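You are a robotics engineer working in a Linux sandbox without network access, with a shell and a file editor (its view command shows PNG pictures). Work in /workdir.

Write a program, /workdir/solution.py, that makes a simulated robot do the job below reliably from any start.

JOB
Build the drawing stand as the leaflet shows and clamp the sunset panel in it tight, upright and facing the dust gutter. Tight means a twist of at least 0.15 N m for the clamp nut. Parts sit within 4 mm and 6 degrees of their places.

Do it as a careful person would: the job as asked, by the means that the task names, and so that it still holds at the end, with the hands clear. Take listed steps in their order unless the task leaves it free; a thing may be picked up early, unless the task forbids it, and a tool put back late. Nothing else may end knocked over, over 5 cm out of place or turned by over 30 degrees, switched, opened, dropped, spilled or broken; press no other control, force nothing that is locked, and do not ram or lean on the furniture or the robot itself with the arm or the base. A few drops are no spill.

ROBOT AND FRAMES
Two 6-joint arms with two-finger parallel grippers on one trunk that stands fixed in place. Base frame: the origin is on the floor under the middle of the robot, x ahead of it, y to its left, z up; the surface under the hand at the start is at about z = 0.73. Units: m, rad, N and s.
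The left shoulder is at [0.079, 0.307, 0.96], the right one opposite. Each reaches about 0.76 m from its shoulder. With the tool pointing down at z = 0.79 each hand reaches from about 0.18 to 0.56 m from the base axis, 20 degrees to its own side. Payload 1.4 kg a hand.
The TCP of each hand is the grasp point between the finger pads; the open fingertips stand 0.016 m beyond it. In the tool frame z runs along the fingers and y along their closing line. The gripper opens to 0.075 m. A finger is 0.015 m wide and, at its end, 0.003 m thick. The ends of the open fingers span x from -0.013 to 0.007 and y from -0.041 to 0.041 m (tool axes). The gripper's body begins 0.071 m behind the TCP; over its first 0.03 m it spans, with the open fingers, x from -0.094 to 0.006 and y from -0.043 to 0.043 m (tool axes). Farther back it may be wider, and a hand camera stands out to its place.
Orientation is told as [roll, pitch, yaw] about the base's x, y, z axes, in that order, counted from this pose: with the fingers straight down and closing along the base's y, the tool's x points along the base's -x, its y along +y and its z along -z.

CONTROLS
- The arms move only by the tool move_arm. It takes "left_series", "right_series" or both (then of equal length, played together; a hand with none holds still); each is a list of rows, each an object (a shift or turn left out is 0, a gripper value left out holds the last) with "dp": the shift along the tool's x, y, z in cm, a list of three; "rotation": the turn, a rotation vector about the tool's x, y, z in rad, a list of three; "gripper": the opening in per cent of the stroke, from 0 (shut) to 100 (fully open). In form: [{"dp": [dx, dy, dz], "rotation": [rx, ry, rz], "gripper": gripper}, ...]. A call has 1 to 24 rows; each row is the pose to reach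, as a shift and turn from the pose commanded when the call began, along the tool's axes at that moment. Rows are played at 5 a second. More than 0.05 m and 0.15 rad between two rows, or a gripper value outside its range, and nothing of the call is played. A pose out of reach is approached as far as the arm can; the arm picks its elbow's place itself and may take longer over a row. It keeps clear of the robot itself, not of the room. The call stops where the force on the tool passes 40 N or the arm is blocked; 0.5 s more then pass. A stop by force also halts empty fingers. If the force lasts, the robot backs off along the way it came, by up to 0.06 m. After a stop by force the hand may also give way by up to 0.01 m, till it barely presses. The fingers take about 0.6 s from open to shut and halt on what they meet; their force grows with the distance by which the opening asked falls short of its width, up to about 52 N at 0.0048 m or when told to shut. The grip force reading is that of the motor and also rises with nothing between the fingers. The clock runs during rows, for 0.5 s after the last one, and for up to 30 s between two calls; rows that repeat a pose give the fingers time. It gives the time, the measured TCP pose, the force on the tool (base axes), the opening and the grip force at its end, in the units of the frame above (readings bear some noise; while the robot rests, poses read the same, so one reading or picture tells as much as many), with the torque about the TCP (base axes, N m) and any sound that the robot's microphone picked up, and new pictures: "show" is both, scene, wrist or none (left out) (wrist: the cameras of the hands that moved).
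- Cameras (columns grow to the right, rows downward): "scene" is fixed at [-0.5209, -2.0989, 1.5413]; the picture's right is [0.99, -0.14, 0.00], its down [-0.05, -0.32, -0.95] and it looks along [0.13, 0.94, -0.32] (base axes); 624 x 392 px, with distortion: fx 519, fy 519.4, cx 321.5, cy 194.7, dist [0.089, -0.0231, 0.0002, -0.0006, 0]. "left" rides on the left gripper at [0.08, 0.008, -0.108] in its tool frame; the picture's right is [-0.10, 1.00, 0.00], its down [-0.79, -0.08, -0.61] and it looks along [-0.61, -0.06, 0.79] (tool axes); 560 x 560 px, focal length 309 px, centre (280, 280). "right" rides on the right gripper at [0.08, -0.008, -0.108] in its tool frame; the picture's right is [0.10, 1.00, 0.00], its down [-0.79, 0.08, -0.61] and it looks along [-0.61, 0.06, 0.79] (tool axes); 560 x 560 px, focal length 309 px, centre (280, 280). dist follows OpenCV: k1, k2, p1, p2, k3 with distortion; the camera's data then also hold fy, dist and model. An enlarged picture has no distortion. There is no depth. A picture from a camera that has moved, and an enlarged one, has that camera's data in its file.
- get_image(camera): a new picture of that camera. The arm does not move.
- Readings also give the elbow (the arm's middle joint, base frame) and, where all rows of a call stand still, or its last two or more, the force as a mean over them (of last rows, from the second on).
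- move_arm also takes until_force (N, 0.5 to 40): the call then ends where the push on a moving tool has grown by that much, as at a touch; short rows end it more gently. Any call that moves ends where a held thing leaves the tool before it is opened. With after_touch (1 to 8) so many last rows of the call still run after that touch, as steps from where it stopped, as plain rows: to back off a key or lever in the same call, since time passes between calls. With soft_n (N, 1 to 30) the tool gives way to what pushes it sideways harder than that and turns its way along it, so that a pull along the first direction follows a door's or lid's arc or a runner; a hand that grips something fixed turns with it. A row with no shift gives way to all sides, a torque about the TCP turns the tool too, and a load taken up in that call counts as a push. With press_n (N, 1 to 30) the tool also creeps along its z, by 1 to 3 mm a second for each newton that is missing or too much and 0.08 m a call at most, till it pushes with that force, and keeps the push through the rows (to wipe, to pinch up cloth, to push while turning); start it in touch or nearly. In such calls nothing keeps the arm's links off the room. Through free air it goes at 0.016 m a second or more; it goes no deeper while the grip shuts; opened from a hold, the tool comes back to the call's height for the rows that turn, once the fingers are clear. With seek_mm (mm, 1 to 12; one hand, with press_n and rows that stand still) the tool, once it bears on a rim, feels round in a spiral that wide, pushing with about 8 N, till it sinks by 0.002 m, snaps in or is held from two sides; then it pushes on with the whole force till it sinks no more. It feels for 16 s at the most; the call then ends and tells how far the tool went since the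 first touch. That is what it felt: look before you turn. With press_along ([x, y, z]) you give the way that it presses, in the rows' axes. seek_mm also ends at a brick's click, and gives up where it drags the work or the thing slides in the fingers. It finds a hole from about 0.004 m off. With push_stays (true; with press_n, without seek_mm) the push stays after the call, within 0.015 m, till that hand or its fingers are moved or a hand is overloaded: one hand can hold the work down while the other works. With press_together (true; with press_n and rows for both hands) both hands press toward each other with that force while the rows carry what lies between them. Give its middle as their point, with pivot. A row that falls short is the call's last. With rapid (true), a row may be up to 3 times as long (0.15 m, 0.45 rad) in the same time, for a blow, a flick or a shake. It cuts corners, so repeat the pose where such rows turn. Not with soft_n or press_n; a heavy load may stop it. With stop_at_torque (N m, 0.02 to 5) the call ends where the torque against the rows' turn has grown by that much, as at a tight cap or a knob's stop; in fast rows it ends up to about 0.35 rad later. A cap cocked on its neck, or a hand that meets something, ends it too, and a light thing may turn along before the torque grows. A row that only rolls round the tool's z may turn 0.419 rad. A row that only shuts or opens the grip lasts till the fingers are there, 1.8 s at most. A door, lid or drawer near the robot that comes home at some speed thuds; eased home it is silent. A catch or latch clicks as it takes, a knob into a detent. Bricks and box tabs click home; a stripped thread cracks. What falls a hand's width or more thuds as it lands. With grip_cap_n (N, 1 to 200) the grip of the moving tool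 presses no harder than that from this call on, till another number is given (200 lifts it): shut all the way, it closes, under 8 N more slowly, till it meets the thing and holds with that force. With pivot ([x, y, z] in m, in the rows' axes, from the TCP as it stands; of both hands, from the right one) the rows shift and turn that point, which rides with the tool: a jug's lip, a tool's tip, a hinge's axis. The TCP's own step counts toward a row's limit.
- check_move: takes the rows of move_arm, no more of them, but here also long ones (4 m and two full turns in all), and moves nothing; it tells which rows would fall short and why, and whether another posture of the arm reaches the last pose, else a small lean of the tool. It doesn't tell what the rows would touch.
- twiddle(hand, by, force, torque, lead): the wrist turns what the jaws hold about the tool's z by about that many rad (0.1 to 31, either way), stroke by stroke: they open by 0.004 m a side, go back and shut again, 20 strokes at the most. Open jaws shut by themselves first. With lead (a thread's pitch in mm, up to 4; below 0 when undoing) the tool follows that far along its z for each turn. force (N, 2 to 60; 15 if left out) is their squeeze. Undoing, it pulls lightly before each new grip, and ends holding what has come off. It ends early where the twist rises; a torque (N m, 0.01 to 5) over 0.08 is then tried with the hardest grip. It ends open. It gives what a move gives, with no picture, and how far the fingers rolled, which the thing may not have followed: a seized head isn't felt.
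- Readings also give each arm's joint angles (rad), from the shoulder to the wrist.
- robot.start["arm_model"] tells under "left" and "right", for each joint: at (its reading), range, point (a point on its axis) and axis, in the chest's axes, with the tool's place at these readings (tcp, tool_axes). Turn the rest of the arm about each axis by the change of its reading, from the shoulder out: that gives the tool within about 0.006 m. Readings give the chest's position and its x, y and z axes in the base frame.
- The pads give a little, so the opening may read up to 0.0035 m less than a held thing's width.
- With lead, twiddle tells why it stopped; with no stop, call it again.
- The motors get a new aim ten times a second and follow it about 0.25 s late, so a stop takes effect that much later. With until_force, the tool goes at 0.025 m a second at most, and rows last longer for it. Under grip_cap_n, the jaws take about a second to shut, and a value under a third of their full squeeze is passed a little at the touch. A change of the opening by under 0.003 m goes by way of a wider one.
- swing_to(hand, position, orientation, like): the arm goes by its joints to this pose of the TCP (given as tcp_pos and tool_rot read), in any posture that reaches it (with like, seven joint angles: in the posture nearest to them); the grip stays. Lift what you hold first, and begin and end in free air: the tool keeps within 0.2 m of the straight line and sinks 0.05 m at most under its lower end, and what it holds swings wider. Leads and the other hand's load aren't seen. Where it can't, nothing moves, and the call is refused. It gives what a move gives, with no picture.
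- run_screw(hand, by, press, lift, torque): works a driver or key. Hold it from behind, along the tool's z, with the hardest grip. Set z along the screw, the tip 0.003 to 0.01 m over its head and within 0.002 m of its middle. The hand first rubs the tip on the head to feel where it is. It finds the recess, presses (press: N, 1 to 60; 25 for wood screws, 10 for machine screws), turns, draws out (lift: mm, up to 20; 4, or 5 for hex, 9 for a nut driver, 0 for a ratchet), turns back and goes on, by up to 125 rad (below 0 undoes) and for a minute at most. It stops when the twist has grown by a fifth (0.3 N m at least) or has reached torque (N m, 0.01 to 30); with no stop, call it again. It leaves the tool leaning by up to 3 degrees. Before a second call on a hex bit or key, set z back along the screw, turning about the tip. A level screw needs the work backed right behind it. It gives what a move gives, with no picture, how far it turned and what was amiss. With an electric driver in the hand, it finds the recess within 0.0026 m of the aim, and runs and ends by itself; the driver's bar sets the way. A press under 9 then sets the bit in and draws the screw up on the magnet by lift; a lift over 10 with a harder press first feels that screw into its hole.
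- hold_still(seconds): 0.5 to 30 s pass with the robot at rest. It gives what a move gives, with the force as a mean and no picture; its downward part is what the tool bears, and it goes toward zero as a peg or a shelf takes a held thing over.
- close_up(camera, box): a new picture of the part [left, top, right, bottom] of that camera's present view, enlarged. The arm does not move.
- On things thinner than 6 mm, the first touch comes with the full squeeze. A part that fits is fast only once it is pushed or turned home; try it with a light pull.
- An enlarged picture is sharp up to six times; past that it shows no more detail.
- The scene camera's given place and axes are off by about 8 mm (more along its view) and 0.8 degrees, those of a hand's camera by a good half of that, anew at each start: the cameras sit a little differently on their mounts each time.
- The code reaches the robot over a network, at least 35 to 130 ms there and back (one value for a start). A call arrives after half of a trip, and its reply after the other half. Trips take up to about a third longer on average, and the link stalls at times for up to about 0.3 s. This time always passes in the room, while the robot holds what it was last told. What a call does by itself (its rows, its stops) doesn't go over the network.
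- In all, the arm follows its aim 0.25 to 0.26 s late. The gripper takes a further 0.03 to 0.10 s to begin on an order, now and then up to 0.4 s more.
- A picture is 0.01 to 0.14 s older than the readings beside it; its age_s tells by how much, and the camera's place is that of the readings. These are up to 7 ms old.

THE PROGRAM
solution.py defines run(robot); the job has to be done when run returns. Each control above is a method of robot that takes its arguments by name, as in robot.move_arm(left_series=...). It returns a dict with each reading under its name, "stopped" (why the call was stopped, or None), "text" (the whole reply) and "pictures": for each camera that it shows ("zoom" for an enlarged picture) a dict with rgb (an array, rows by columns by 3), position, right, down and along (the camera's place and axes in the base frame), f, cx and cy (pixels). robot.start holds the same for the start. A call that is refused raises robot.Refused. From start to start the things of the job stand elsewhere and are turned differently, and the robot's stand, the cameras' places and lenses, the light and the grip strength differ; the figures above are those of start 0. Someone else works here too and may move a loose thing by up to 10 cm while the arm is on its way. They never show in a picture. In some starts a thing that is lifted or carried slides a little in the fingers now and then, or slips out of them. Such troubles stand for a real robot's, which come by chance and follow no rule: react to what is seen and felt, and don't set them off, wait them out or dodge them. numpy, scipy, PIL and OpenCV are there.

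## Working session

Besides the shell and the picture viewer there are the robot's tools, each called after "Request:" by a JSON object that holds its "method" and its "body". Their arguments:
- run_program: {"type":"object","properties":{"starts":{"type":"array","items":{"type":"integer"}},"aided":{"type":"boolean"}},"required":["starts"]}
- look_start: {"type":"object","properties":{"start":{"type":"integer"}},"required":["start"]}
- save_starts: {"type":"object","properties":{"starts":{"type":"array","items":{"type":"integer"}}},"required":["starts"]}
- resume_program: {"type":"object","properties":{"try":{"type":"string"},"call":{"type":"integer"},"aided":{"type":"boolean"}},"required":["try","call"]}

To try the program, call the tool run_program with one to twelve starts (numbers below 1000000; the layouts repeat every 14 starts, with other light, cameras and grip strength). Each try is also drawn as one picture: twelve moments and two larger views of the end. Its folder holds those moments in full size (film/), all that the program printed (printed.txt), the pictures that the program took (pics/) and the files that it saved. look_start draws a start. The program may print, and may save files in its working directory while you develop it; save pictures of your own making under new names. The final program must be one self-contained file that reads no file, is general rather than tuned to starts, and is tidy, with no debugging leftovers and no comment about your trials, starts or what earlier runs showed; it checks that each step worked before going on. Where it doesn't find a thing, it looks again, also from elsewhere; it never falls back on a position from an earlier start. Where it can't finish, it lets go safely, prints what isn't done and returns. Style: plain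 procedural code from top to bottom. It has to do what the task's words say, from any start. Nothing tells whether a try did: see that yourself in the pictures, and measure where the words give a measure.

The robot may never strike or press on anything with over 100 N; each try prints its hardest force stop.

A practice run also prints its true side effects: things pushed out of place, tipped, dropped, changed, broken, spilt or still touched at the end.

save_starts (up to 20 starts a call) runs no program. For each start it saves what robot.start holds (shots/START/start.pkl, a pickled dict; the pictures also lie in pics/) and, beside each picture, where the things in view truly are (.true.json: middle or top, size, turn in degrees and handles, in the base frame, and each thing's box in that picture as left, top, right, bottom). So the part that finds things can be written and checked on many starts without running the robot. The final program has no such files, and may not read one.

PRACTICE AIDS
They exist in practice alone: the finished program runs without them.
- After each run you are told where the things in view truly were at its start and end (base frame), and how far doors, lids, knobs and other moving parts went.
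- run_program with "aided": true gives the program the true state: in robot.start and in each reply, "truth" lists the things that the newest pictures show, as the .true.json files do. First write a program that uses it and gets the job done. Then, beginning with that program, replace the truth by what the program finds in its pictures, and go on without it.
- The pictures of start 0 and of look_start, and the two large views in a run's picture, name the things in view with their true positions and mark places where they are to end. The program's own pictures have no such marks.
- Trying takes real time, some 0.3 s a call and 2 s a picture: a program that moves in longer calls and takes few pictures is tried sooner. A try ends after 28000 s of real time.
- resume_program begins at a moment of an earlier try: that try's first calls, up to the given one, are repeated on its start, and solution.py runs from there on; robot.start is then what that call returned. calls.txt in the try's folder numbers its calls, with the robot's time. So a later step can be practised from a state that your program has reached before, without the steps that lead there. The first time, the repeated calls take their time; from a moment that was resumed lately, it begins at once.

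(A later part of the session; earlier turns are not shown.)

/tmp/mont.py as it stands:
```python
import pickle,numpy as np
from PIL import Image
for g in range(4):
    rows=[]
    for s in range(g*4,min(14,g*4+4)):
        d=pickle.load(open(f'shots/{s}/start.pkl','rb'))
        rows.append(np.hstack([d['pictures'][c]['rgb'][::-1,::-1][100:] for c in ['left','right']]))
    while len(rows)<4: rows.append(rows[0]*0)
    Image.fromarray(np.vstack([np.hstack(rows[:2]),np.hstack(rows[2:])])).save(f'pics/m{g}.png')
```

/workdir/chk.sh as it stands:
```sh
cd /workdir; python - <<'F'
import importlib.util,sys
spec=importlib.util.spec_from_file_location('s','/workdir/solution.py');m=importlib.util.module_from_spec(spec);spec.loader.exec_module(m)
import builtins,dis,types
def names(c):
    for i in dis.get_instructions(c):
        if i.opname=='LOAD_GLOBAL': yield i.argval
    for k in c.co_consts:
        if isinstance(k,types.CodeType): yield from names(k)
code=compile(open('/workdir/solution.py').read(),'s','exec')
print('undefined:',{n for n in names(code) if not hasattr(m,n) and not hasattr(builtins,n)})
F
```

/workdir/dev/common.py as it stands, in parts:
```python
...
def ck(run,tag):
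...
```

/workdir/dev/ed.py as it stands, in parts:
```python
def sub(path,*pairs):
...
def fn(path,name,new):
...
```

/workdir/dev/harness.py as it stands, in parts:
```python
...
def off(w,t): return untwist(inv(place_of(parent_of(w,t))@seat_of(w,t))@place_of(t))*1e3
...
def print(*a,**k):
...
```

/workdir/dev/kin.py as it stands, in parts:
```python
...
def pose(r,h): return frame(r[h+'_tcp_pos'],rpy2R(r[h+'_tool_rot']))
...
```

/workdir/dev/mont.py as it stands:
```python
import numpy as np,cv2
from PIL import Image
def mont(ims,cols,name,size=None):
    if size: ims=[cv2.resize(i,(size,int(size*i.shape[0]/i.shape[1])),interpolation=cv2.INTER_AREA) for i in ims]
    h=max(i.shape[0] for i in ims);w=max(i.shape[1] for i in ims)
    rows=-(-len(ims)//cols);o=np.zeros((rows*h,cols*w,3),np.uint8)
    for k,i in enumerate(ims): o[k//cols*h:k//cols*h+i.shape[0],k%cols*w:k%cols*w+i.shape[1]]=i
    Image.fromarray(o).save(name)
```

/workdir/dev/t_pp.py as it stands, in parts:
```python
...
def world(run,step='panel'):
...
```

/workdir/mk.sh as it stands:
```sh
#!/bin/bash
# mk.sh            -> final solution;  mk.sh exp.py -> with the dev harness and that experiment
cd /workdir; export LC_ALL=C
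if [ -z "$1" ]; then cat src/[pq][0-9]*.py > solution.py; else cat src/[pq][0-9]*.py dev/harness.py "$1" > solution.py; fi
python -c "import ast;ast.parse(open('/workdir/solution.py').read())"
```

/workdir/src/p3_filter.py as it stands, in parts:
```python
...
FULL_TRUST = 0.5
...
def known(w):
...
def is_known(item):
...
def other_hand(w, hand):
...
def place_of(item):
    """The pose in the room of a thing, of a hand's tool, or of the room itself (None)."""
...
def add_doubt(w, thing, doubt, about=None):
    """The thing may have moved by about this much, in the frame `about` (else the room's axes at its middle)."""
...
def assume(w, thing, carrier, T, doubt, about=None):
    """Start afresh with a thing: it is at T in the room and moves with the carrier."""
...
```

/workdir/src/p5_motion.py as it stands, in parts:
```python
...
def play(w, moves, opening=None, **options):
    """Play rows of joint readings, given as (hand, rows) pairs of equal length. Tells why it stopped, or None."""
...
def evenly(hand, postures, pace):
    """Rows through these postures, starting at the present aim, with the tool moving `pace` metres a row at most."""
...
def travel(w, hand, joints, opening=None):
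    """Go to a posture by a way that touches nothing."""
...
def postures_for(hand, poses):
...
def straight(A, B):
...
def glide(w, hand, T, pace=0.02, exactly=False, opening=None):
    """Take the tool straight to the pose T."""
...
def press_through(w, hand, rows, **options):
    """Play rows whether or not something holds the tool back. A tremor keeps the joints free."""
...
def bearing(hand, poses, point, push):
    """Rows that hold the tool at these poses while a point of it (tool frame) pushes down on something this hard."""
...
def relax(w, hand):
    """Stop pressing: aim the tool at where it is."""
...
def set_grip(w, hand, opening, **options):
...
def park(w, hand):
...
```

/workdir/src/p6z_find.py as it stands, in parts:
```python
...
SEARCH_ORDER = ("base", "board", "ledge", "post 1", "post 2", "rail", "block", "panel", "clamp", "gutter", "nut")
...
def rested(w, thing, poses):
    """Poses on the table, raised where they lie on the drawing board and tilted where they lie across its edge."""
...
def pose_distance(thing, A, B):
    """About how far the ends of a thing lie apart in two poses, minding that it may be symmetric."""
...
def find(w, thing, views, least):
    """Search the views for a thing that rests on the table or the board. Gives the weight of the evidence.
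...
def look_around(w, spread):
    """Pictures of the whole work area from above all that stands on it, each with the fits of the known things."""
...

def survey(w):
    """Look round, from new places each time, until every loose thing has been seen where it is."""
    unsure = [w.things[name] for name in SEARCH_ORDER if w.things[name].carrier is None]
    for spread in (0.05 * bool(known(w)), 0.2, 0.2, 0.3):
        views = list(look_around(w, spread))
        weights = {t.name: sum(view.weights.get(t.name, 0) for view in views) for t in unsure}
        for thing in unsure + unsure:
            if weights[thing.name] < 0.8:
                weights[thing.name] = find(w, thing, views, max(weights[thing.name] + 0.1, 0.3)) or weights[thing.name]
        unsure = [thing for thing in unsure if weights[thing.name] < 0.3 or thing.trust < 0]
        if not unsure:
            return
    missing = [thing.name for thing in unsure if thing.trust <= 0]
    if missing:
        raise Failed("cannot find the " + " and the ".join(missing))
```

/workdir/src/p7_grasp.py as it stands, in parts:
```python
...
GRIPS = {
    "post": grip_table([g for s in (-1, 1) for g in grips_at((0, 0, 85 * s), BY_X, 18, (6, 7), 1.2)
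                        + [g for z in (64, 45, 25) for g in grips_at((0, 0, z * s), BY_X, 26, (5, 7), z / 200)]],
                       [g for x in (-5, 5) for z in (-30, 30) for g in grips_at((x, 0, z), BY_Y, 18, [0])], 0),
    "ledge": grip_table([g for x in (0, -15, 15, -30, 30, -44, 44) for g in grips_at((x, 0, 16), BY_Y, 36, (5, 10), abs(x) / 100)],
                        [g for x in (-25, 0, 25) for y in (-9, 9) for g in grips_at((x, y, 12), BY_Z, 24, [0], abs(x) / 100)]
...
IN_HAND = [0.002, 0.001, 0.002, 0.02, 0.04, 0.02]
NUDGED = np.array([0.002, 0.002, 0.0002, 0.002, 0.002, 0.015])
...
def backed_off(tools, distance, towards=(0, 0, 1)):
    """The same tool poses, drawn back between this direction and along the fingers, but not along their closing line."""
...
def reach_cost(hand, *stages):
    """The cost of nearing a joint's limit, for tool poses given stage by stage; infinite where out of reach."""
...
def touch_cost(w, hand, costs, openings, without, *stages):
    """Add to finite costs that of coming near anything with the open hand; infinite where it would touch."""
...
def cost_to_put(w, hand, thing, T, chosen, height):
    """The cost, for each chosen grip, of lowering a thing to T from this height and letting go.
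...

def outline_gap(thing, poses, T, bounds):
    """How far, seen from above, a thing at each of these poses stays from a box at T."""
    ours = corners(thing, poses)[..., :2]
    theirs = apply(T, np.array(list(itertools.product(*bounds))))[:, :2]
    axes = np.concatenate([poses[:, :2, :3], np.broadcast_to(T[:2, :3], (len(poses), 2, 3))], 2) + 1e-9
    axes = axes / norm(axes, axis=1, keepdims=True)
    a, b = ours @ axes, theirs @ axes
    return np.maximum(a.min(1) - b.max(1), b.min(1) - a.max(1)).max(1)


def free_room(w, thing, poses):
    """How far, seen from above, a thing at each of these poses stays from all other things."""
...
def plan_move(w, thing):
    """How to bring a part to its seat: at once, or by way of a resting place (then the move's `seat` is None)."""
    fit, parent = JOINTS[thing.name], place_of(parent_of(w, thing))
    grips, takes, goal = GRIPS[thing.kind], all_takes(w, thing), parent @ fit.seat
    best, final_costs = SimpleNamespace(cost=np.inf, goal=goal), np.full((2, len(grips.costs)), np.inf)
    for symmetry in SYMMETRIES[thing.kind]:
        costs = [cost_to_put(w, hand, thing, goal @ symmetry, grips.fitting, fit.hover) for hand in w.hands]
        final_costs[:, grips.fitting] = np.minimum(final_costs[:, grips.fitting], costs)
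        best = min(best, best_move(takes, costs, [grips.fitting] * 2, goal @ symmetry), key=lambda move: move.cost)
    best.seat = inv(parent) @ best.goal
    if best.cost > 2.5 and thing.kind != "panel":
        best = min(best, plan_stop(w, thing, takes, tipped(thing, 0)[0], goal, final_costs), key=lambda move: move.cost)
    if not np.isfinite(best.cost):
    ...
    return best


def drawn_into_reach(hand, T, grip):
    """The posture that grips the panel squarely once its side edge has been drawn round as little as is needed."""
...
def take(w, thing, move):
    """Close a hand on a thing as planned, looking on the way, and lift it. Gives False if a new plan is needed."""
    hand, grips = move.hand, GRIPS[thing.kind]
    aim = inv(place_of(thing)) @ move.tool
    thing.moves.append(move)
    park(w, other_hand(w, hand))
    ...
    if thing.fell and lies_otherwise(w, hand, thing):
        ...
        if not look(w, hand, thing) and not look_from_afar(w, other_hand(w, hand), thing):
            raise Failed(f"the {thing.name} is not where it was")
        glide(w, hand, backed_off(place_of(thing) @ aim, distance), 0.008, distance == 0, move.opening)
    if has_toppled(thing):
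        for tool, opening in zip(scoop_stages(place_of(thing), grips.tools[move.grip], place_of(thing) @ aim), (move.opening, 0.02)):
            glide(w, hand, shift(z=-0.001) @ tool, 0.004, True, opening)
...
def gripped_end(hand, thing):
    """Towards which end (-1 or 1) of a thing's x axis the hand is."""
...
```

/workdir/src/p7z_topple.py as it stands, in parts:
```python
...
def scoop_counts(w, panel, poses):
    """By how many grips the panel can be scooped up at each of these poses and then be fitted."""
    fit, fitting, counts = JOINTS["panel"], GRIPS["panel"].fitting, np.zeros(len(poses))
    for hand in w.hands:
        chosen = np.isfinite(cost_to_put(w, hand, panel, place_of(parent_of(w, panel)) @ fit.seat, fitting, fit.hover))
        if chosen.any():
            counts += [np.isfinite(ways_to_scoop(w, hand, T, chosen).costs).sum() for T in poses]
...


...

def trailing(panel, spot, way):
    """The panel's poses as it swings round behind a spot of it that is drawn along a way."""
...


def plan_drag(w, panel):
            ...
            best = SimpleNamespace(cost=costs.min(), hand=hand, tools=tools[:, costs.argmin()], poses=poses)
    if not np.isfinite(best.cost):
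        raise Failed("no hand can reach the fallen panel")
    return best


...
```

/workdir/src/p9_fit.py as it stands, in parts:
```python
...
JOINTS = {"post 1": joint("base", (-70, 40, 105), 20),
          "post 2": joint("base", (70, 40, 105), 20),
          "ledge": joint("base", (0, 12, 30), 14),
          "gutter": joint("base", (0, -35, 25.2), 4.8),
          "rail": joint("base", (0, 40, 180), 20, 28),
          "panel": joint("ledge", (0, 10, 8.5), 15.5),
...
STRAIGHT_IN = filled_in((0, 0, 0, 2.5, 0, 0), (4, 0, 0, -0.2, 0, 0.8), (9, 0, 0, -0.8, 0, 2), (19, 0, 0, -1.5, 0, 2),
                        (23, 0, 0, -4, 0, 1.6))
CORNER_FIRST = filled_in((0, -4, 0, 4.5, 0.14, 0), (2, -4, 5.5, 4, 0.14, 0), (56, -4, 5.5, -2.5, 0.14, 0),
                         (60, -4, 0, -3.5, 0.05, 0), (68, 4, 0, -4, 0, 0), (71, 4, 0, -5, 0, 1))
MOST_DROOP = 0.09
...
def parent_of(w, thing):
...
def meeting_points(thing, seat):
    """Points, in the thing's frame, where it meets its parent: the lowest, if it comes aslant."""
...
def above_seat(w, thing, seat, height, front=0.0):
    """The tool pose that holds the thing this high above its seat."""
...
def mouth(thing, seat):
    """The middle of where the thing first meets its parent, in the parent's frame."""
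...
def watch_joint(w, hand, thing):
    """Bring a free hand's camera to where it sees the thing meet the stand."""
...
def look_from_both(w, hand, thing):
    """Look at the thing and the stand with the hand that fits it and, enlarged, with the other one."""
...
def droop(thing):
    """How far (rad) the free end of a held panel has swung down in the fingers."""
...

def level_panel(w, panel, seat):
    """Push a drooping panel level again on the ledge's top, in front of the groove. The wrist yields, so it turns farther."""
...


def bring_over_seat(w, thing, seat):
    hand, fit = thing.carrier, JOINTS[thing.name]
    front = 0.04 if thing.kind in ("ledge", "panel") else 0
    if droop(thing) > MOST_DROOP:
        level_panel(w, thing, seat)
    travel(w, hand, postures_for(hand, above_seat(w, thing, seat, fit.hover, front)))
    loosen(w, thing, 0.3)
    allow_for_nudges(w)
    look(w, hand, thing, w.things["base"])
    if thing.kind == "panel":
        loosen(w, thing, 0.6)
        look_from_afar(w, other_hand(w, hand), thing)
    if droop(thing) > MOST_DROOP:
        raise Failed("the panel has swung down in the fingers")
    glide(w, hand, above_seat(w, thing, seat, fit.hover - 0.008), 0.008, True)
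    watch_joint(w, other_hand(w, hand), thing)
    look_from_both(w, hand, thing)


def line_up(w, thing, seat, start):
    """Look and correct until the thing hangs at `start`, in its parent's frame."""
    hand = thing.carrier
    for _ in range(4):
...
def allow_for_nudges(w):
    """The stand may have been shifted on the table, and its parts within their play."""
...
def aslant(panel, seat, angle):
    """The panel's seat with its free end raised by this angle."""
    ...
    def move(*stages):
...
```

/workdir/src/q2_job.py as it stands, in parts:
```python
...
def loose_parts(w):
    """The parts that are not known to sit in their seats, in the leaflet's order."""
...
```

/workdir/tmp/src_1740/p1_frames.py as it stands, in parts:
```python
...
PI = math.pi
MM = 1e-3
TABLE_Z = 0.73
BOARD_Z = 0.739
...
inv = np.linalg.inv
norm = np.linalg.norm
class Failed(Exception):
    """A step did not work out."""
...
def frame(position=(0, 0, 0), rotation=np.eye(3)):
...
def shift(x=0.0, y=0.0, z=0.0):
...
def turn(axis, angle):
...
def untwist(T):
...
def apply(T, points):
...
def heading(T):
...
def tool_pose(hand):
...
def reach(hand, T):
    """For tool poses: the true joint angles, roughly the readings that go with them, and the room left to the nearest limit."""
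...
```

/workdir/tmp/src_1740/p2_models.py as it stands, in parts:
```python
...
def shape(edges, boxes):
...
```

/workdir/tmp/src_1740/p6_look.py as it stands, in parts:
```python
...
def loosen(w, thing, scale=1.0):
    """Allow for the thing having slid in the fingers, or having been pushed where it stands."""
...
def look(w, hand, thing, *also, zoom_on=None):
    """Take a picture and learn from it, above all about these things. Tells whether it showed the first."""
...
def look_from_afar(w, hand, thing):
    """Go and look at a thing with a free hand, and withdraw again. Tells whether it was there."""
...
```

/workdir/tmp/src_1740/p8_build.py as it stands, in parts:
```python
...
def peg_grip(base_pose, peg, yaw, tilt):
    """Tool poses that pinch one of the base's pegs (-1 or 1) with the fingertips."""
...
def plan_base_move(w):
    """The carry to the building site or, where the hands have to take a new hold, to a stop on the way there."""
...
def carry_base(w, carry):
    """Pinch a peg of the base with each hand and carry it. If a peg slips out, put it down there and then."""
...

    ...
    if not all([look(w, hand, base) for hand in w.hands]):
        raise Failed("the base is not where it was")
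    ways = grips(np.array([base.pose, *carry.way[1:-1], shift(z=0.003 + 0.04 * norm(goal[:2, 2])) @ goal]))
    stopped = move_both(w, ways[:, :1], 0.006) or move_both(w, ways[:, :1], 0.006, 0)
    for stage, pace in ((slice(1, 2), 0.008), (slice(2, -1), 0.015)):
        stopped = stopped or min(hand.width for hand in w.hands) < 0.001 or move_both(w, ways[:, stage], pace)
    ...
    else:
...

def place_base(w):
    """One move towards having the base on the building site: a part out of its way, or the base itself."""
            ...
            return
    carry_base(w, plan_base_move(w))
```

```bash
cd /workdir; sed -n 446,482p runs/058_start11/dev.txt | cut -c1-250; echo ...; sed -n 503,516p runs/058_start11/dev.txt | cut -c1-250; echo ...; sed -n 540,556p runs/058_start11/dev.txt | cut -c1-250; echo ...;  sed -n 578,610p runs/058_start11/dev.txt | cut -c1-250
```

```text
344 in hand [-0.1  0.4  0.7  5.7 -2.1  2.6]
344 EST [ 575.1 -168.6  832.7] lean 1.59 x [ 0.2 -0.9 -0.4] z [ 1.   0.2 -0. ] trust 0.5 TRUE {'centre': [0.576, -0.17, 0.831], 'yaw': -77.0, 'tilt': 91, 'foot_top_z': [0.792, 0.87]} block ([0.586, -0.22, 0.753], -76.0)
344  route 0.015 [ 868  974 1069  933  877] 4.0s
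345  mv l24 p[ 325.8  -17.6 1076.4] F[ 0.   1.1 -1.2] M[0.15, 0.06, 0.04] w5.4 g60   
346  mv l12 p[282.1  -5.5 886.6] F[-0.7  0.1  0.3] M[0.15, 0.03, 0.08] w5.4 g60   
347 LOOK l f309 rail 83,75/1/101 post2 96,66/1/65 base 100,95/1/46 post1 95,66/1/61 ledge 87,83/2/57 panel 90,66/5/64 block 100,93/1/25
348  mv r14 p[ 222.9  -60.7 1000.2] F[0.7 2.2 1.1] M[0.0, 0.02, 0.04] w74.9 g0   
349 LOOK r f309 base 83,88/3/135 ledge 94,84/1/37 rail 90,86/5/55 clamp 95,84/4/43 panel 92,89/2/194
350  mv r14 p[ 279.1 -379.5 1068.6] F[ 1.7 -0.3 -0.6] M[-0.06, 0.03, 0.01] w74.9 g0   
351  mv l13 p[322.3  -6.7 878.2] F[ 1.   0.6 -1.2] M[0.14, 0.05, 0.0] w5.4 g60   
352  mv r8 p[ 230.8 -115.2  941.5] F[-0.2 -0.2  0.3] M[-0.02, 0.01, 0.06] w74.9 g0   
353 LOOK l f309 panel 98,66/2/50 !post2 76,18/2/52 base 100,87/1/48 post1 68,66/1/51 ledge 96,86/1/33 block 94,84/0/39 !nut 48,43/3/58
354 LOOK r f528 ledge 99,97/0/152 panel 90,92/7/144 block 92,85/2/27
355  mv l15 p[313.3  -1.4 871.5] F[-0.2  0.4 -1.3] M[0.1, 0.0, 0.0] w5.4 g60   
356  mv l8 p[311.7  -2.3 872.1] F[ 1.  -0.2 -3.9] M[0.08, 0.0, -0.01] w5.4 g60   
357  mv l8 p[310.8  -1.7 870.7] F[ 1.2 -1.4 -1.6] M[0.17, 0.05, -0.01] w5.4 g60   
358 LOOK l f309 rail 96,89/3/59 panel 98,66/0/50 base 100,66/2/46 post2 89,54/9/48 post1 78,77/2/61 ledge 84,71/2/32 !nut 52,47/2/44
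359 LOOK r f525 ledge 100,97/0/126 panel 89,92/2/151
360  mv l8 p[312.   -1.8 870.4] F[ 0.8 -0.5 -2.3] M[0.13, 0.04, -0.01] w5.4 g60   
361  mv l8 p[313.   -2.4 871.5] F[-0.9  0.7 -0.2] M[0.13, 0.0, 0.01] w5.4 g60   
362  mv l8 p[313.   -2.4 871.5] F[-0.6  1.  -0.8] M[0.14, 0.0, -0.01] w5.4 g60   left hand out of reach, approached as far as the arm can: row 1 (row 1: joint 4 at its end (1 is at the shoulder); short by 0.004 m and 0.017 rad)
363  mv l8 p[311.3  -2.9 871.4] F[-0.3  0.3 -3.7] M[0.13, 0.0, -0.01] w5.4 g60   
364 LOOK l f309 rail 91,83/1/57 panel 94,66/0/51 !post2 79,18/1/49 base 100,66/0/45 post1 86,60/2/61 ledge 80,68/1/35 !nut 50,46/1/50
365 LOOK r f526 ledge 100,97/0/133 panel 90,93/0/150
366  mv l8 p[310.8  -2.7 869. ] F[-1.4  0.3  1.3] M[0.16, 0.02, 0.01] w5.4 g60   left hand out of reach, approached as far as the arm can: row 3 (row 3: joint 4 at its end (1 is at the shoulder); short by 0.003 m and 0.035 rad)
367  mv l8 p[311.5  -3.  870.4] F[ 0.  -0.4 -2.1] M[0.15, -0.02, -0.01] w5.4 g60   
368 LOOK l f309 rail 93,88/1/58 panel 94,66/0/51 !post2 79,18/1/49 base 100,66/0/46 post1 86,80/1/61 ledge 88,75/0/34 !nut 51,45/1/49
369 LOOK r f526 ledge 100,97/0/126 panel 91,93/1/152
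370  mv l8 p[311.7  -1.7 871.4] F[-0.2 -0.3 -1.9] M[0.1, 0.01, 0.01] w5.4 g60   
371  mv l8 p[312.1  -2.  869.7] F[-1.3  0.   0.5] M[0.11, -0.02, 0.01] w5.4 g60   left hand out of reach, approached as far as the arm can: row 3 (row 3: joint 4 at its end (1 is at the shoulder); short by 0.003 m and 0.035 rad)
372  mv l8 p[311.7  -1.9 869.2] F[ 1.  -0.4 -2.9] M[0.14, 0.02, -0.01] w5.4 g60   
373  mv l8 p[311.4  -1.9 870.7] F[ 0.5 -0.2 -2.7] M[0.11, 0.0, 0.02] w5.4 g60   
374 LOOK l f309 rail 98,90/1/58 panel 94,66/0/51 !post2 81,18/2/48 base 100,66/1/46 post1 85,80/1/61 ledge 85,75/0/34 !nut 49,43/1/51
375 LOOK r f526 ledge 98,91/0/129 panel 90,92/0/151
375 PRINT Trouble: a pose is out of the left arm's reach
375    at attempt > next_move > next_move > add_part > add_part > fit_part > put_into_seat > enter > enter > bearing > postures_for
376  mv r10 p[ 280.  -379.  1068.9] F[-0.3 -0.7 -1.1] M[-0.02, -0.03, 0.08] w74.9 g0   
...
390 CHECKPOINT 390 real 1147s
390 STEP ['panel']
390 EST [324.9 395.6 987.8] lean 0.98 x [ 0.5  0.2 -0.8] z [0.8 0.2 0.6] trust 0.5 TRUE {'centre': [0.327, 0.397, 0.986], 'yaw': 16.0, 'tilt': 57, 'foot_top_z': [0.867, 1.106]} block ([0.586, -0.22, 0.753], -76.0)
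390 EST [324.9 395.6 987.8] lean 0.98 x [ 0.5  0.2 -0.8] z [0.8 0.2 0.6] trust 0.5 TRUE {'centre': [0.327, 0.397, 0.986], 'yaw': 16.0, 'tilt': 57, 'foot_top_z': [0.867, 1.106]} block ([0.586, -0.22, 0.753], -76.0)
390  route 0.015 [1059 1103  937  878] 4.0s
391  mv l24 p[ 287.8   -3.4 1110.3] F[ 0.  -0.3 -0.8] M[0.17, 0.04, 0.06] w5.4 g60   
392  mv l12 p[287.9  -5.6 886.6] F[ 0.7 -1.  -0.8] M[0.17, 0.03, 0.05] w5.4 g60   
393 LOOK l f309 rail 91,77/3/90 post2 90,66/1/65 base 100,95/4/46 post1 94,86/2/71 panel 98,66/8/68 ledge 81,78/1/43
394  mv r9 p[ 239.2  -72.3 1024.3] F[-0.6 -2.3 -1. ] M[0.01, -0.01, 0.04] w74.9 g0   
395 LOOK r f309 ledge 100,89/0/40 base 86,91/5/111 board 97,92/1/46 rail 100,97/3/100 clamp 91,81/0/68 panel 92,87/2/196
396  mv r9 p[ 278.5 -378.1 1068. ] F[ 0.7 -0.3  1.6] M[-0.02, 0.0, -0.05] w74.9 g0   
396 PRINT Trouble: the panel has swung down in the fingers
396    at attempt > next_move > next_move > add_part > add_part > fit_part > bring_over_seat > bring_over_seat
397  mv r1 p[ 278.5 -378.4 1067.9] F[ 0.2 -1.   0.5] M[0.02, 0.02, 0.01] w74.9 g0   
...
411 EST [325.1 394.4 989.8] lean 1.06 x [ 0.5  0.1 -0.9] z [0.8 0.2 0.5] trust 0.5 TRUE {'centre': [0.327, 0.395, 0.988], 'yaw': 17.0, 'tilt': 61, 'foot_top_z': [0.87, 1.107]} block ([0.586, -0.22, 0.753], -76.0)
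411 EST [325.1 394.4 989.8] lean 1.06 x [ 0.5  0.1 -0.9] z [0.8 0.2 0.5] trust 0.5 TRUE {'centre': [0.327, 0.395, 0.988], 'yaw': 17.0, 'tilt': 61, 'foot_top_z': [0.87, 1.107]} block ([0.586, -0.22, 0.753], -76.0)
411  route 0.015 [1064 1142  974  912] 3.5s
412  mv l24 p[ 284.5   -7.1 1150.3] F[-2.4  1.  -3.6] M[0.1, 0.01, 0.02] w5.4 g60   
413  mv l11 p[311.8 -14.4 922.7] F[-0.6  0.1  0.8] M[0.18, 0.08, 0.05] w5.4 g60   
414 LOOK l f309 panel 96,66/6/55 rail 100,95/3/47 post2 64,64/0/42 post1 90,66/0/44 ledge 95,89/2/69 base 100,94/1/35 block 97,92/1/37
415  mv l20 p[315.8 -22.3 891.5] F[-1.5  1.5  6. ] M[-0.69, 0.05, -0.11] w5.4 g60   
416  mv l11 p[312.4 -14.4 910.1] F[ 0.2 -0.7 -4.7] M[0.1, -0.03, -0.02] w5.4 g60   
416  route 0.015 [901 914 879] 0.1s
417  mv l5 p[282.   -5.4 888.4] F[-0.5 -0.5  1. ] M[0.18, 0.07, 0.05] w5.4 g59   
418 LOOK l f309 rail 91,88/2/92 post2 95,66/1/65 base 100,95/4/35 post1 94,73/2/70 ledge 83,79/0/48 panel 97,66/3/68
419  mv r9 p[ 250.7 -161.7  999.6] F[ 0.9 -0.7  0.6] M[-0.02, -0.03, 0.02] w74.9 g0   
420 LOOK r f309 base 78,76/1/132 rail 95,88/1/132 board 100,84/1/28 block 95,90/1/46 gutter 81,75/5/38 panel 91,85/2/176 nut 58,54/2/36
421  mv r8 p[ 278.5 -380.7 1068.2] F[-0.9  0.9 -2.4] M[0.02, -0.05, -0.03] w74.9 g0   
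421 PRINT Trouble: the panel has swung down in the fingers
421    at attempt > next_move > next_move > add_part > add_part > fit_part > bring_over_seat > bring_over_seat
422  mv r1 p[ 278.5 -380.7 1068.2] F[-1.   0.4 -1.1] M[0.0, 0.01, 0.0] w74.9 g0   
...
436  route 0.015 [1064 1063 1091 1057  916] 4.3s
437  mv l24 p[ 291.8   -1.  1100.8] F[-1.3  1.3 -1.6] M[0.15, 0.04, 0.0] w5.4 g60   
438  mv l10 p[311.5 -14.8 925.4] F[-1.6 -0.3  0. ] M[0.19, 0.07, 0.02] w5.4 g60   
439 LOOK l f309 panel 96,66/2/55 rail 78,89/2/47 !post2 54,55/0/42 post1 95,66/1/42 ledge 95,92/1/66 base 100,94/0/33 block 97,92/1/34
440  mv l21 p[315.5 -22.6 891. ] F[-1.4  5.6  7.3] M[-0.65, 0.1, -0.1] w5.4 g60   
441  mv l11 p[313.1 -14.9 910.7] F[ 0.1  1.1 -2.6] M[0.1, -0.02, -0.01] w5.4 g60   
441  route 0.015 [902 915 879] 0.1s
442  mv l5 p[282.3  -5.9 887.6] F[-0.5  0.   0.2] M[0.19, 0.1, 0.05] w5.4 g60   
443 LOOK l f309 rail 92,89/2/96 post2 96,66/1/65 base 100,95/4/36 post1 98,66/2/58 ledge 85,79/1/48 panel 98,66/3/69
444  mv r8 p[ 230.4 -163.4  995.7] F[ 1.  -0.4  1.3] M[-0.02, 0.05, 0.05] w74.9 g0   
445 LOOK r f309 ledge 100,92/1/38 base 96,87/7/96 rail 80,63/1/72 board 95,85/1/45 panel 88,81/1/173
446  mv r8 p[ 276.5 -379.9 1069.3] F[-1.   0.2 -2.7] M[-0.02, -0.06, -0.05] w74.9 g0   
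446 PRINT Trouble: the panel has swung down in the fingers
446    at attempt > next_move > next_move > add_part > add_part > fit_part > bring_over_seat > bring_over_seat
447  mv r1 p[ 276.6 -380.  1069.3] F[-1.1  0.1 -1.6] M[-0.01, -0.01, -0.05] w74.9 g0   
447  route 0.015 [ 878 1004 1088 1045 1067] 1.8s
448  mv l24 p[ 427.7  264.6 1055. ] F[-3.3 -0.9 -2.3] M[0.07, 0.05, 0.04] w5.4 g60   
449  mv l12 p[ 278.5  381.5 1067.4] F[ 1.2  1.9 -0.3] M[-0.02, 0.06, -0.07] w5.4 g60   
450  mv r8 p[ 259.1  -96.5 1093.4] F[-1.5 -1.7 -3. ] M[0.04, 0.03, 0.04] w74.9 g0   
451 LOOK r f309 ledge 98,97/1/182 rail 94,96/1/169 board 97,90/1/111 base 98,96/2/97 gutter 81,48/1/108 post1 91,85/2/73 post2 98,92/1/72 block 92,80/0/88 clamp 94,88/1/110 panel 77,71/4/88
452  mv r10 p[ 417.1 -212.2  987.2] F[-2.3 -1.1 -0.9] M[-0.02, 0.05, -0.03] w74.9 g0   
453 LOOK r f309 base 83,84/1/201 ledge 93,83/1/79 rail 90,88/2/115 post1 85,80/3/76 post2 89,72/1/83 gutter 78,56/1/84 clamp 97,90/0/41 board 94,92/1/89 block 96,85/1/57
454  mv r6 p[438.9 -51.2 998.6] F[ 0.8 -0.7 -0.7] M[-0.01, -0.01, 0.02] w74.9 g0   
455 LOOK r f309 panel 81,70/2/131 gutter 79,62/0/107 clamp 100,97/2/92 rail 97,87/1/67 board 96,89/0/50
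456  mv r11 p[ 417.9 -104.  1081.7] F[-2.7 -2.4 -2.8] M[0.04, -0.03, 0.01] w74.9 g0   
457 LOOK r f309 gutter 82,68/1/135 block 91,80/11/90 board 84,36/2/26
458  mv r6 p[ 458.7 -342.2 1105.4] F[ 0.5  0.  -0.2] M[0.0, -0.03, -0.02] w74.9 g0   
459 LOOK r f309 block 94,84/1/106
460  mv r6 p[ 254.7 -362.5 1032. ] F[ 1.5 -0.6  0.8] M[-0.01, -0.05, 0.06] w74.9 g0   
461 LOOK r f309 ledge 94,84/0/118 post2 93,75/2/63 base 78,70/1/99 board 88,74/0/68 block 100,95/1/77 rail 89,89/0/38 nut 92,89/1/63
461 FIND base least 0.78 None (array([311.5, -97.3, 731.6]), -88)
461 FIND nut least 0.44 None (array([ 509.6, -496.4,  729.9]), -46)
461 FIND base least 0.78 None (array([311.5, -97.3, 731.6]), -88)
```

```bash
cd /workdir; cp -r src tmp/src_1830; cd dev; python - <<'E'
from ed import *
fn('p6z','survey','''
def survey(w):
    """Look round, from new places each time, until every loose thing has been seen where it is.

    A thing that is not needed yet may lie under another one; after two rounds the search for it is put off.
    """
    unsure = [w.things[name] for name in SEARCH_ORDER if w.things[name].carrier is None]
    needed = ["base", "board"] + [part.name for part in loose_parts(w)[:1]]
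    for count, spread in enumerate((0.05 * bool(known(w)), 0.2, 0.2, 0.3)):
        views = list(look_around(w, spread))
        weights = {t.name: sum(view.weights.get(t.name, 0) for view in views) for t in unsure}
        for thing in unsure + unsure:
            if weights[thing.name] < 0.8:
                weights[thing.name] = find(w, thing, views, max(weights[thing.name] + 0.1, 0.3)) or weights[thing.name]
        for thing in unsure:
            if count and is_known(thing) and thing.name not in needed:
                weights[thing.name], thing.trust = 1, FULL_TRUST
        unsure = [thing for thing in unsure if weights[thing.name] < 0.3 or thing.trust < 0]
        if not unsure:
            return
    missing = [thing.name for thing in unsure if thing.trust <= 0]
    if missing:
        raise Failed("cannot find the " + " and the ".join(missing))
''')
sub('p7_','''            raise Failed(f"the {thing.name} is not where it was")
        glide(w, hand, backed_off(place_of(thing) @ aim''','''            raise Failed(f"the {thing.name} is not where it was")
        if pose_distance(thing, place_of(thing), planned) > 0.025:
            return False
        glide(w, hand, backed_off(place_of(thing) @ aim''',
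'''    hand, grips = move.hand, GRIPS[thing.kind]
    aim = inv(place_of(thing)) @ move.tool
''','''    hand, grips, planned = move.hand, GRIPS[thing.kind], place_of(thing)
    aim = inv(planned) @ move.tool
''')
fn('p7z','trailing','''
def trailing(thing, spot, way):
    """A thing's poses as it swings round behind a spot of it that is drawn along a way."""
    poses = [thing.pose]
    for here, there in zip(way, way[1:]):
        arm, step = (poses[-1][:3, :3] @ (spot - thing.shape.bounds.mean(1))) * [1, 1, 0], (there - here) * [1, 1, 0]
        poses.append(frame(here + step) @ turn(Z, np.cross(arm, step)[2] / (arm @ arm + 0.012)) @ frame(-here) @ poses[-1])
    return np.array(poses)
''')
sub('p8','''    if not np.isfinite(best.cost):
        raise Failed("the hands cannot bring the base to the building site")
    return best
''','''    return best
''',
'''        raise Failed("the base is not where it was")
    ways = grips''','''        raise Failed("the base is not where it was")
    if pose_distance(base, base.pose, carry.way[0]) > 0.015:
        return
    ways = grips''',
'''def place_base(w):''','''def plan_tow(w):
    """The hand, its poses and the base's last one for drawing the base by one peg towards the middle between the arms."""
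    base, best = w.things["base"], SimpleNamespace(cost=np.inf)
    yaw, tilt = (v.ravel() for v in np.meshgrid(np.arange(18) * PI / 9, (0, 0.25, 0.5, 0.7)))
    for peg, hand, aim in itertools.product((-1, 1), w.hands, w.random.normal([0.39, 0], 0.02, (4, 2))):
        spot, pull = np.array([0.08 * peg, 0.005, 0]), np.r_[aim - base.pose[:2, 3], 0]
        way = apply(base.pose, spot) + np.linspace(0, min(0.07 / norm(pull), 1), 15)[:, None] * pull
        poses = trailing(base, spot, way)
        goal = rested(w, base, shift(*poses[-1:, :2, 3].T, TABLE_Z) @ turn(Z, heading(poses[-1])))[0]
        stations = np.c_[way[[0, 0, 7, -1, -1], :2], [way[0, 2], *[BOARD_Z + 0.015] * 3, apply(goal, spot)[0, 2] + 0.002]]
        tools = frame(stations - way[0])[:, None] @ peg_grip(base.pose, peg, yaw, tilt)
        stages = *tools, *shift(z=0.04) @ tools[[0, -1]]
        pushed = (way[0] - base.pose[:3, 3]) @ pull < 0
        costs = reach_cost(hand, *stages) + 1.5 * tilt + 2 * pushed - 60 * min(free_room(w, base, poses).min(), 0)
        costs = touch_cost(w, hand, costs, np.full(len(costs), 0.02), ["base"], *stages)
        if costs.min() < best.cost:
            best = SimpleNamespace(cost=costs.min(), hand=hand, tools=tools[:, costs.argmin()], goal=goal)
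    if not np.isfinite(best.cost):
        raise Failed("the hands cannot bring the base to the building site")
    return best


def tow_base(w):
    """Where only one hand reaches a peg, lift that end of the base a little and draw it to where both do."""
    base, tow = w.things["base"], plan_tow(w)
    hand, planned = tow.hand, base.pose
    park(w, other_hand(w, hand))
    travel(w, hand, postures_for(hand, shift(z=0.03) @ tow.tools[0]), 0.03)
    add_doubt(w, base, NUDGED)
    if not look(w, hand, base) or pose_distance(base, base.pose, planned) > 0.015:
        raise Failed("the base is not where it was")
    tools = frame((base.pose @ inv(planned) @ tow.tools[0] - tow.tools[0])[:3, 3]) @ tow.tools
    glide(w, hand, tools[0], 0.006, True)
    set_grip(w, hand, 0)
    play(w, [(hand, evenly(hand, postures_for(hand, tools[1:]), 0.005))])
    relax(w, hand)
    set_grip(w, hand, 0.03)
    assume(w, base, None, tow.goal, [0.015, 0.015, 0.005, 0.05, 0.05, 0.2])
    glide(w, hand, shift(z=0.04) @ tool_pose(hand), 0.01)
    if not look_from_afar(w, hand, base):
        raise Failed("the base did not follow the hand")


def place_base(w):''',
'''    carry_base(w, plan_base_move(w))
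''','''    carry = plan_base_move(w)
    if np.isfinite(carry.cost):
        carry_base(w, carry)
    else:
        tow_base(w)
''')
fn('p9','level_panel','''
def hangs_badly(w, thing, seat):
    """Whether a held panel droops much, or so that the arm could not lead it into the groove."""
    if droop(thing) < 0.03:
        return False
    entry = above_seat(w, thing, way_in(thing, aslant(thing, seat, 0.08))[0], 0)
    return droop(thing) > MOST_DROOP or reach(thing.carrier, entry)[2].min() < -0.005


def level_panel(w, panel, seat):
    """Push a drooping panel level on the ledge's top, in front of the groove, with a lighter grip. The wrist yields, so it turns farther."""
    hand, grip = panel.carrier, GRIPS["panel"].tools[panel.moves[-1].grip]
    level = frame((inv(panel.pose) @ shift(z=0.008))[:3, 3], grip[:3, :3]) @ shift(z=-0.008)
    tool = place_of(parent_of(w, panel)) @ shift(0, -0.01, JOINTS["panel"].entry + 0.003) @ aslant(panel, seat, -0.13) @ level
    travel(w, hand, postures_for(hand, shift(z=0.035 + 0.18 * droop(panel)) @ tool))
    look(w, hand, panel, w.things["base"])
    try:
        play(w, [(hand, evenly(hand, postures_for(hand, straight(tool_pose(hand), tool)), 0.003))], grip_cap_n=28)
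    finally:
        set_grip(w, hand, 0, grip_cap_n=200)
    assume(w, panel, hand, tool_pose(hand) @ inv(level), IN_HAND, tool_pose(hand))
    glide(w, hand, shift(z=0.04) @ tool, 0.005)
''')
fn('p9','bring_over_seat','''
def bring_over_seat(w, thing, seat):
    hand, fit = thing.carrier, JOINTS[thing.name]
    front = 0.04 if thing.kind in ("ledge", "panel") else 0
    for _ in range(3):
        if hangs_badly(w, thing, seat):
            level_panel(w, thing, seat)
        travel(w, hand, postures_for(hand, above_seat(w, thing, seat, fit.hover, front)))
        loosen(w, thing, 0.3)
        allow_for_nudges(w)
        look(w, hand, thing, w.things["base"])
        if thing.kind == "panel":
            loosen(w, thing, 0.6)
            look_from_afar(w, other_hand(w, hand), thing)
        if not hangs_badly(w, thing, seat):
            break
    if droop(thing) > 1.5 * MOST_DROOP:
        raise Failed("the panel has swung down in the fingers")
    glide(w, hand, above_seat(w, thing, seat, fit.hover - 0.008), 0.008, True)
    watch_joint(w, other_hand(w, hand), thing)
    look_from_both(w, hand, thing)
''')
fn('p9','enter','''
def way_in(thing, seat):
    """A held part's poses on its way past the rim, in its parent's frame, and how hard it is pushed at each."""
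    drawn, sway, height, lean, push = CORNER_FIRST if thing.kind == "panel" else STRAIGHT_IN
    swaying = -sway * (np.sin(np.arange(len(sway)) * PI / 4) + 0.25)
    way = shift(gripped_end(thing.carrier, thing) * drawn * MM, swaying * MM, height * MM) @ frame(mouth(thing, seat))
    return way @ turn(X, lean) @ frame(rotation=seat[:3, :3]) @ frame(-meeting_points(thing, seat).mean(0)), push


def enter(w, thing, seat):
    """Line a part up over its seat and feel the way past the rim."""
    hand, point = thing.carrier, meeting_points(thing, seat).mean(0)
    way, push = way_in(thing, seat)
    line_up(w, thing, seat, way[0])
    press_through(w, hand, bearing(hand, above_seat(w, thing, way, 0), apply(thing.pose, point)[0], push))
''')
E
cd ..; ./mk.sh && ./chk.sh; cat dev/t_pp.py; grep -l "swung" runs/*/dev.txt runs/*/printed.txt
```

```text
undefined: set()
from common import *
import pickle,re
def world(run,step='panel'):
    d=glob.glob('/workdir/runs/%s*'%run)[0]
    n=re.search(r"^(\d+) STEP \['%s'\]"%step,open(d+'/dev.txt').read(),re.M).group(1)
    s,start,_=pickle.load(open(d+'/ck_%s.pkl'%n,'rb'));w=SimpleNamespace(**pickle.loads(s));w.robot=SimpleNamespace(start=start)
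    for t in w.things.values(): t.shape=SHAPES[t.name];vars(t).setdefault('faced',-PI/2)
    return w
if __name__=='__main__':
  for run in ['056_start68','056_start69','056_start70','056_start71','056_start72','056_start73','056_start74','056_start79','055_start62']:
    w=world(run);P=w.things['panel'];g=GRIPS['panel'];goal=place_of(parent_of(w,P))@JOINTS['panel'].seat
    print(run,'panel',place_of(P)[:3,3]*1e3,'base',w.things['base'].pose[:3,3]*1e3,'board',w.things['board'].pose[:3,3]*1e3)
    if run[-2:] in('68','62'):
      for h in w.hands:
        c=cost_to_put(w,h,P,goal,g.fitting,JOINTS['panel'].hover);T=g.tools[np.isfinite(c)]
        print(h.name,len(T),sorted({(int(np.sign(t[0,3])),int(t[1,1]),round(math.degrees(math.asin(t[2,2])))) for t in T}))
    m=plan_move(w,P);h=m.hand;o=other_hand(w,h);o.joints=np.array([0.35*o.side,-0.35,0.2,1.25,0,0])
    h.joints=drawn_into_reach(h,place_of(P),g.tools[m.grip]);h.width=.005;assume(w,P,h,tool_pose(h)@inv(g.tools[m.grip]),IN_HAND)
    h.joints=postures_for(h,shift(z=.035)@tool_pose(h))
    for gap in(.015,.01,.005):
        r=free_route(w,h,postures_for(h,above_seat(w,P,m.seat,JOINTS['panel'].hover,.04)),gap)
        if r is not None: break
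    print(h.name,gap,*['%s y%d l%d'%((T[:3,3]*1e3).astype(int),math.degrees(heading(T)),math.degrees(lean_of(P,T))) for T in true_chain(h,r)[6]@P.pose])
runs/050_start2/dev.txt
runs/051_start2/dev.txt
runs/055_start60/dev.txt
runs/058_start11/dev.txt
runs/050_start2/printed.txt
runs/051_start2/printed.txt
runs/055_start60/printed.txt
runs/058_start11/printed.txt
```

```bash
cd /workdir/dev; cat > t_tow.py <<'E'
from common import *
from t_pp import world
def show(T): return '%s %d'%((T[:3,3]*1e3).astype(int),math.degrees(heading(T)))
def parked(w):
    for o in w.hands: o.joints=np.array([0.35*o.side,-0.35,0.2,1.25,0,0])
def solve(w):
    B=w.things['base'];out=[show(B.pose)]
    for k in range(4):
        t0=time.time();c=plan_base_move(w)
        if np.isfinite(c.cost): out.append('carry %.1f (%.0fs)'%(c.cost,time.time()-t0));break
        try: t=plan_tow(w)
        except Failed as e: out.append('FAIL');break
        B.pose=t.goal;out.append('tow %s %.1f -> %s (%.0fs)'%(t.hand.name,t.cost,show(B.pose),time.time()-t0))
    print(*out,sep=' | ',flush=True)
if sys.argv[1]=='a':
    w=ck('058_start13','102');parked(w);solve(w)
    w=ck('058_start11','390');P=w.things['panel'];s=P.moves[-1].seat
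    print('droop',droop(P),hangs_badly(w,P,s),reach(P.carrier,above_seat(w,P,way_in(P,aslant(P,s,.08))[0],0))[2].min())
    P.pose=inv(GRIPS['panel'].tools[P.moves[-1].grip]);print(reach(P.carrier,above_seat(w,P,way_in(P,aslant(P,s,.08))[0],0))[2].min())
    w=ck('058_start13','102');parked(w)
    for x,y,yaw in[(.26,0,0),(.27,-.1,-90),(.24,-.1,-90),(.28,.05,60)]:
        w.things['base'].pose=rested(w,w.things['base'],shift([x],[y],TABLE_Z)@turn(Z,math.radians(yaw)))[0];solve(w)
else:
    rng=np.random.default_rng(1)
    for run in['056_start68','056_start69','056_start70','056_start71','056_start72','056_start73']:
        w=ck(run,'26');parked(w);B=w.things['base'];T0=B.pose
        for t in w.things.values(): t.faced=-PI/2
        n=0
        for a in rng.uniform(0,2*PI,30):
            T=rested(w,B,shift([T0[0,3]+.08*math.cos(a)],[T0[1,3]+.08*math.sin(a)],TABLE_Z)@turn(Z,heading(T0)+rng.normal(0,.3)))
            if free_room(w,B,T)[0]>0 and n<2: n+=1;B.pose=T[0];solve(w)
E
export OMP_NUM_THREADS=1; (timeout 280 python t_tow.py a > ../tmp/a.txt 2>&1 &) ; timeout 200 python t_tow.py b; cat ../tmp/a.txt
```

```text
[356 -43 735] 13 | carry 2.0 (0s)
[485  25 738] -3 | carry 2.9 (0s)
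[512 130 738] 11 | carry 4.8 (5s)
[475 -12 738] 7 | carry 3.3 (0s)
[341 -21 735] 179 | carry 1.9 (0s)
[452 -48 738] -145 | carry 1.3 (0s)
[416 -22 738] -24 | carry 2.3 (0s)
[429  30 738] -10 | carry 2.4 (0s)
[497 118 738] 96 | carry 4.2 (5s)
[365  27 737] 64 | carry 4.1 (3s)
[342  33 735] 0 | carry 2.1 (0s)
[351  69 735] -5 | carry 2.1 (0s)
```

```bash
sleep 45; cat /workdir/tmp/a.txt
```

```text
[300 -70 732] 22 | tow left 0.0 -> [356 -29 735] 26 (21s) | carry 2.6 (0s)
droop 0.006300294828982086 False -0.06931095411710375
-0.048896248363782036
[259   0 730] 0 | tow left 0.0 -> [329   4 734] 0 (21s) | carry 1.3 (0s)
[269 -99 730] -90 | carry 2.1 (0s)
[ 239 -100  730] -90 | carry 1.5 (0s)
[279  50 730] 59 | carry 5.6 (7s)
```

```bash
cd /workdir/dev; cat > t_ent.py <<'E'
from common import *
from t_pp import world
import os
runs=sorted(os.path.basename(d) for d in glob.glob('/workdir/runs/05[3-6]_*'))+['058_start11']
for run in runs[int(sys.argv[1])::2]:
    try: w=world(run)
    except Exception as e: continue
    P=w.things['panel'];g=GRIPS['panel']
    try: m=plan_move(w,P)
    except Failed as e: print(run,e);continue
    h=m.hand;h.joints=drawn_into_reach(h,place_of(P),g.tools[m.grip]);sk=norm(untwist(inv(place_of(P)@g.tools[m.grip])@m.tool)[3:]);assume(w,P,h,tool_pose(h)@inv(g.tools[m.grip]),IN_HAND)
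    print(run,int(run.split('start')[1])%14,h.name,'cost %.1f skew %.2f'%(m.cost,sk),'z %d'%(g.tools[m.grip][2,3]*1e3),'ang %d'%round(math.degrees(math.asin(g.tools[m.grip][2,2]))),'room %.3f'%reach(h,above_seat(w,P,way_in(P,aslant(P,m.seat,.08))[0],0))[2].min(),'base x %.3f'%w.things['base'].pose[0,3],flush=True)
E
export OMP_NUM_THREADS=1; python t_ent.py 0 > ../tmp/a.txt 2>&1 & python t_ent.py 1 > ../tmp/b.txt; wait; cat ../tmp/a.txt ../tmp/b.txt | sort -k2 -n > ../tmp/before.txt
python - <<'E'
from ed import *
sub('p7_','''def outline_gap(''','''def cost_to_fit(w, hand, thing, T):
    """The same for each fitting grip and a part's seat at T. The panel enters its seat aslant."""
    grips = GRIPS[thing.kind]
    costs = cost_to_put(w, hand, thing, T, grips.fitting, JOINTS[thing.name].hover)
    if thing.kind == "panel":
        end = np.sign(grips.tools[:, 0, 3])
        entering = T @ shift(0.09 * end, 0, 0.015) @ turn(X, 0.14) @ turn(Y, 0.08 * end) @ shift(-0.09 * end)
        costs += 40 * (0.04 - reach(hand, entering @ grips.tools)[2]).clip(0)
    return costs


def outline_gap(''',
'''        costs = [cost_to_put(w, hand, thing, goal @ symmetry, grips.fitting, fit.hover) for hand in w.hands]''',
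'''        costs = [cost_to_fit(w, hand, thing, goal @ symmetry) for hand in w.hands]''')
sub('p7z','''    fit, fitting, counts = JOINTS["panel"], GRIPS["panel"].fitting, np.zeros(len(poses))
    for hand in w.hands:
        chosen = np.isfinite(cost_to_put(w, hand, panel, place_of(parent_of(w, panel)) @ fit.seat, fitting, fit.hover))
''','''    counts = np.zeros(len(poses))
    for hand in w.hands:
        chosen = cost_to_fit(w, hand, panel, place_of(parent_of(w, panel)) @ JOINTS["panel"].seat) < 4
''')
E
python t_ent.py 0 > ../tmp/a.txt 2>&1 & python t_ent.py 1 > ../tmp/b.txt; wait; cat ../tmp/a.txt ../tmp/b.txt | sort -k2 -n > ../tmp/after.txt; paste ../tmp/before.txt <(cut -d' ' -f3-13 ../tmp/after.txt)
```

```text
054_start56 0 right cost 2.3 skew 0.50 z 59 ang -30 room 0.420 base x 0.325	right cost 2.3 skew 0.50 z 59 ang -30 room 0.420
056_start70 0 right cost 2.3 skew 0.50 z 59 ang -35 room 0.498 base x 0.325	right cost 2.3 skew 0.50 z 59 ang -35 room 0.498
055_start57 1 left cost 1.3 skew 0.20 z 72 ang -15 room 0.350 base x 0.313	left cost 1.3 skew 0.20 z 72 ang -15 room 0.350
056_start71 1 left cost 1.4 skew 0.25 z 72 ang -15 room 0.362 base x 0.313	left cost 1.4 skew 0.25 z 72 ang -15 room 0.362
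055_start58 2 right cost 1.0 skew 0.25 z 61 ang -50 room 0.499 base x 0.315	right cost 1.0 skew 0.25 z 61 ang -50 room 0.499
056_start72 2 right cost 1.0 skew 0.25 z 61 ang -50 room 0.496 base x 0.313	right cost 1.0 skew 0.25 z 61 ang -50 room 0.496
054_start59 3 left cost 1.6 skew 0.30 z 72 ang -15 room 0.299 base x 0.320	left cost 1.6 skew 0.30 z 72 ang -15 room 0.299
056_start73 3 left cost 1.6 skew 0.30 z 72 ang -15 room 0.290 base x 0.321	left cost 1.6 skew 0.30 z 72 ang -15 room 0.290
055_start60 4 left cost 0.7 skew 0.05 z 72 ang -15 room 0.189 base x 0.312	left cost 0.7 skew 0.05 z 72 ang -15 room 0.189
056_start74 4 left cost 0.5 skew 0.05 z 72 ang -15 room 0.233 base x 0.310	left cost 0.5 skew 0.05 z 72 ang -15 room 0.233
054_start61 5 right cost 1.8 skew 0.45 z 57 ang -20 room 0.103 base x 0.310	right cost 1.8 skew 0.45 z 57 ang -20 room 0.103
055_start62 6 right cost 1.2 skew 0.30 z 61 ang -60 room 0.415 base x 0.288	right cost 1.2 skew 0.30 z 61 ang -60 room 0.415
053_start49 7 left cost 1.2 skew 0.20 z 72 ang -15 room 0.372 base x 0.312	left cost 1.2 skew 0.20 z 72 ang -15 room 0.372
055_start63 7 left cost 1.2 skew 0.20 z 72 ang -15 room 0.404 base x 0.316	left cost 1.2 skew 0.20 z 72 ang -15 room 0.404
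053_start64 8 left cost 1.4 skew 0.30 z 72 ang -15 room 0.331 base x 0.324	left cost 1.4 skew 0.30 z 72 ang -15 room 0.331
053_start51 9 right cost 1.6 skew 0.35 z 59 ang -30 room 0.418 base x 0.328	right cost 1.6 skew 0.35 z 59 ang -30 room 0.418
056_start79 9 right cost 1.6 skew 0.35 z 74 ang -30 room 0.428 base x 0.326	right cost 1.6 skew 0.35 z 74 ang -30 room 0.428
055_start66 10 left cost 1.6 skew 0.30 z 72 ang -15 room 0.399 base x 0.328	left cost 1.6 skew 0.30 z 72 ang -15 room 0.399
053_start53 11 left cost 1.5 skew 0.25 z 72 ang -15 room 0.196 base x 0.313	left cost 1.5 skew 0.25 z 72 ang -15 room 0.196
055_start67 11 left cost 1.5 skew 0.25 z 72 ang -15 room 0.213 base x 0.312	left cost 1.5 skew 0.25 z 72 ang -15 room 0.213
058_start11 11 left cost 1.4 skew 0.25 z 72 ang -15 room 0.220 base x 0.312	left cost 1.4 skew 0.25 z 72 ang -15 room 0.220
056_start68 12 right cost 2.1 skew 0.50 z 59 ang -35 room 0.523 base x 0.327	right cost 2.1 skew 0.50 z 59 ang -35 room 0.523
054_start55 13 left cost 2.0 skew 0.40 z 72 ang -15 room 0.237 base x 0.326	left cost 2.0 skew 0.40 z 72 ang -15 room 0.237
056_start69 13 left cost 2.1 skew 0.40 z 72 ang -15 room 0.287 base x 0.327	left cost 2.1 skew 0.40 z 72 ang -15 room 0.287
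```

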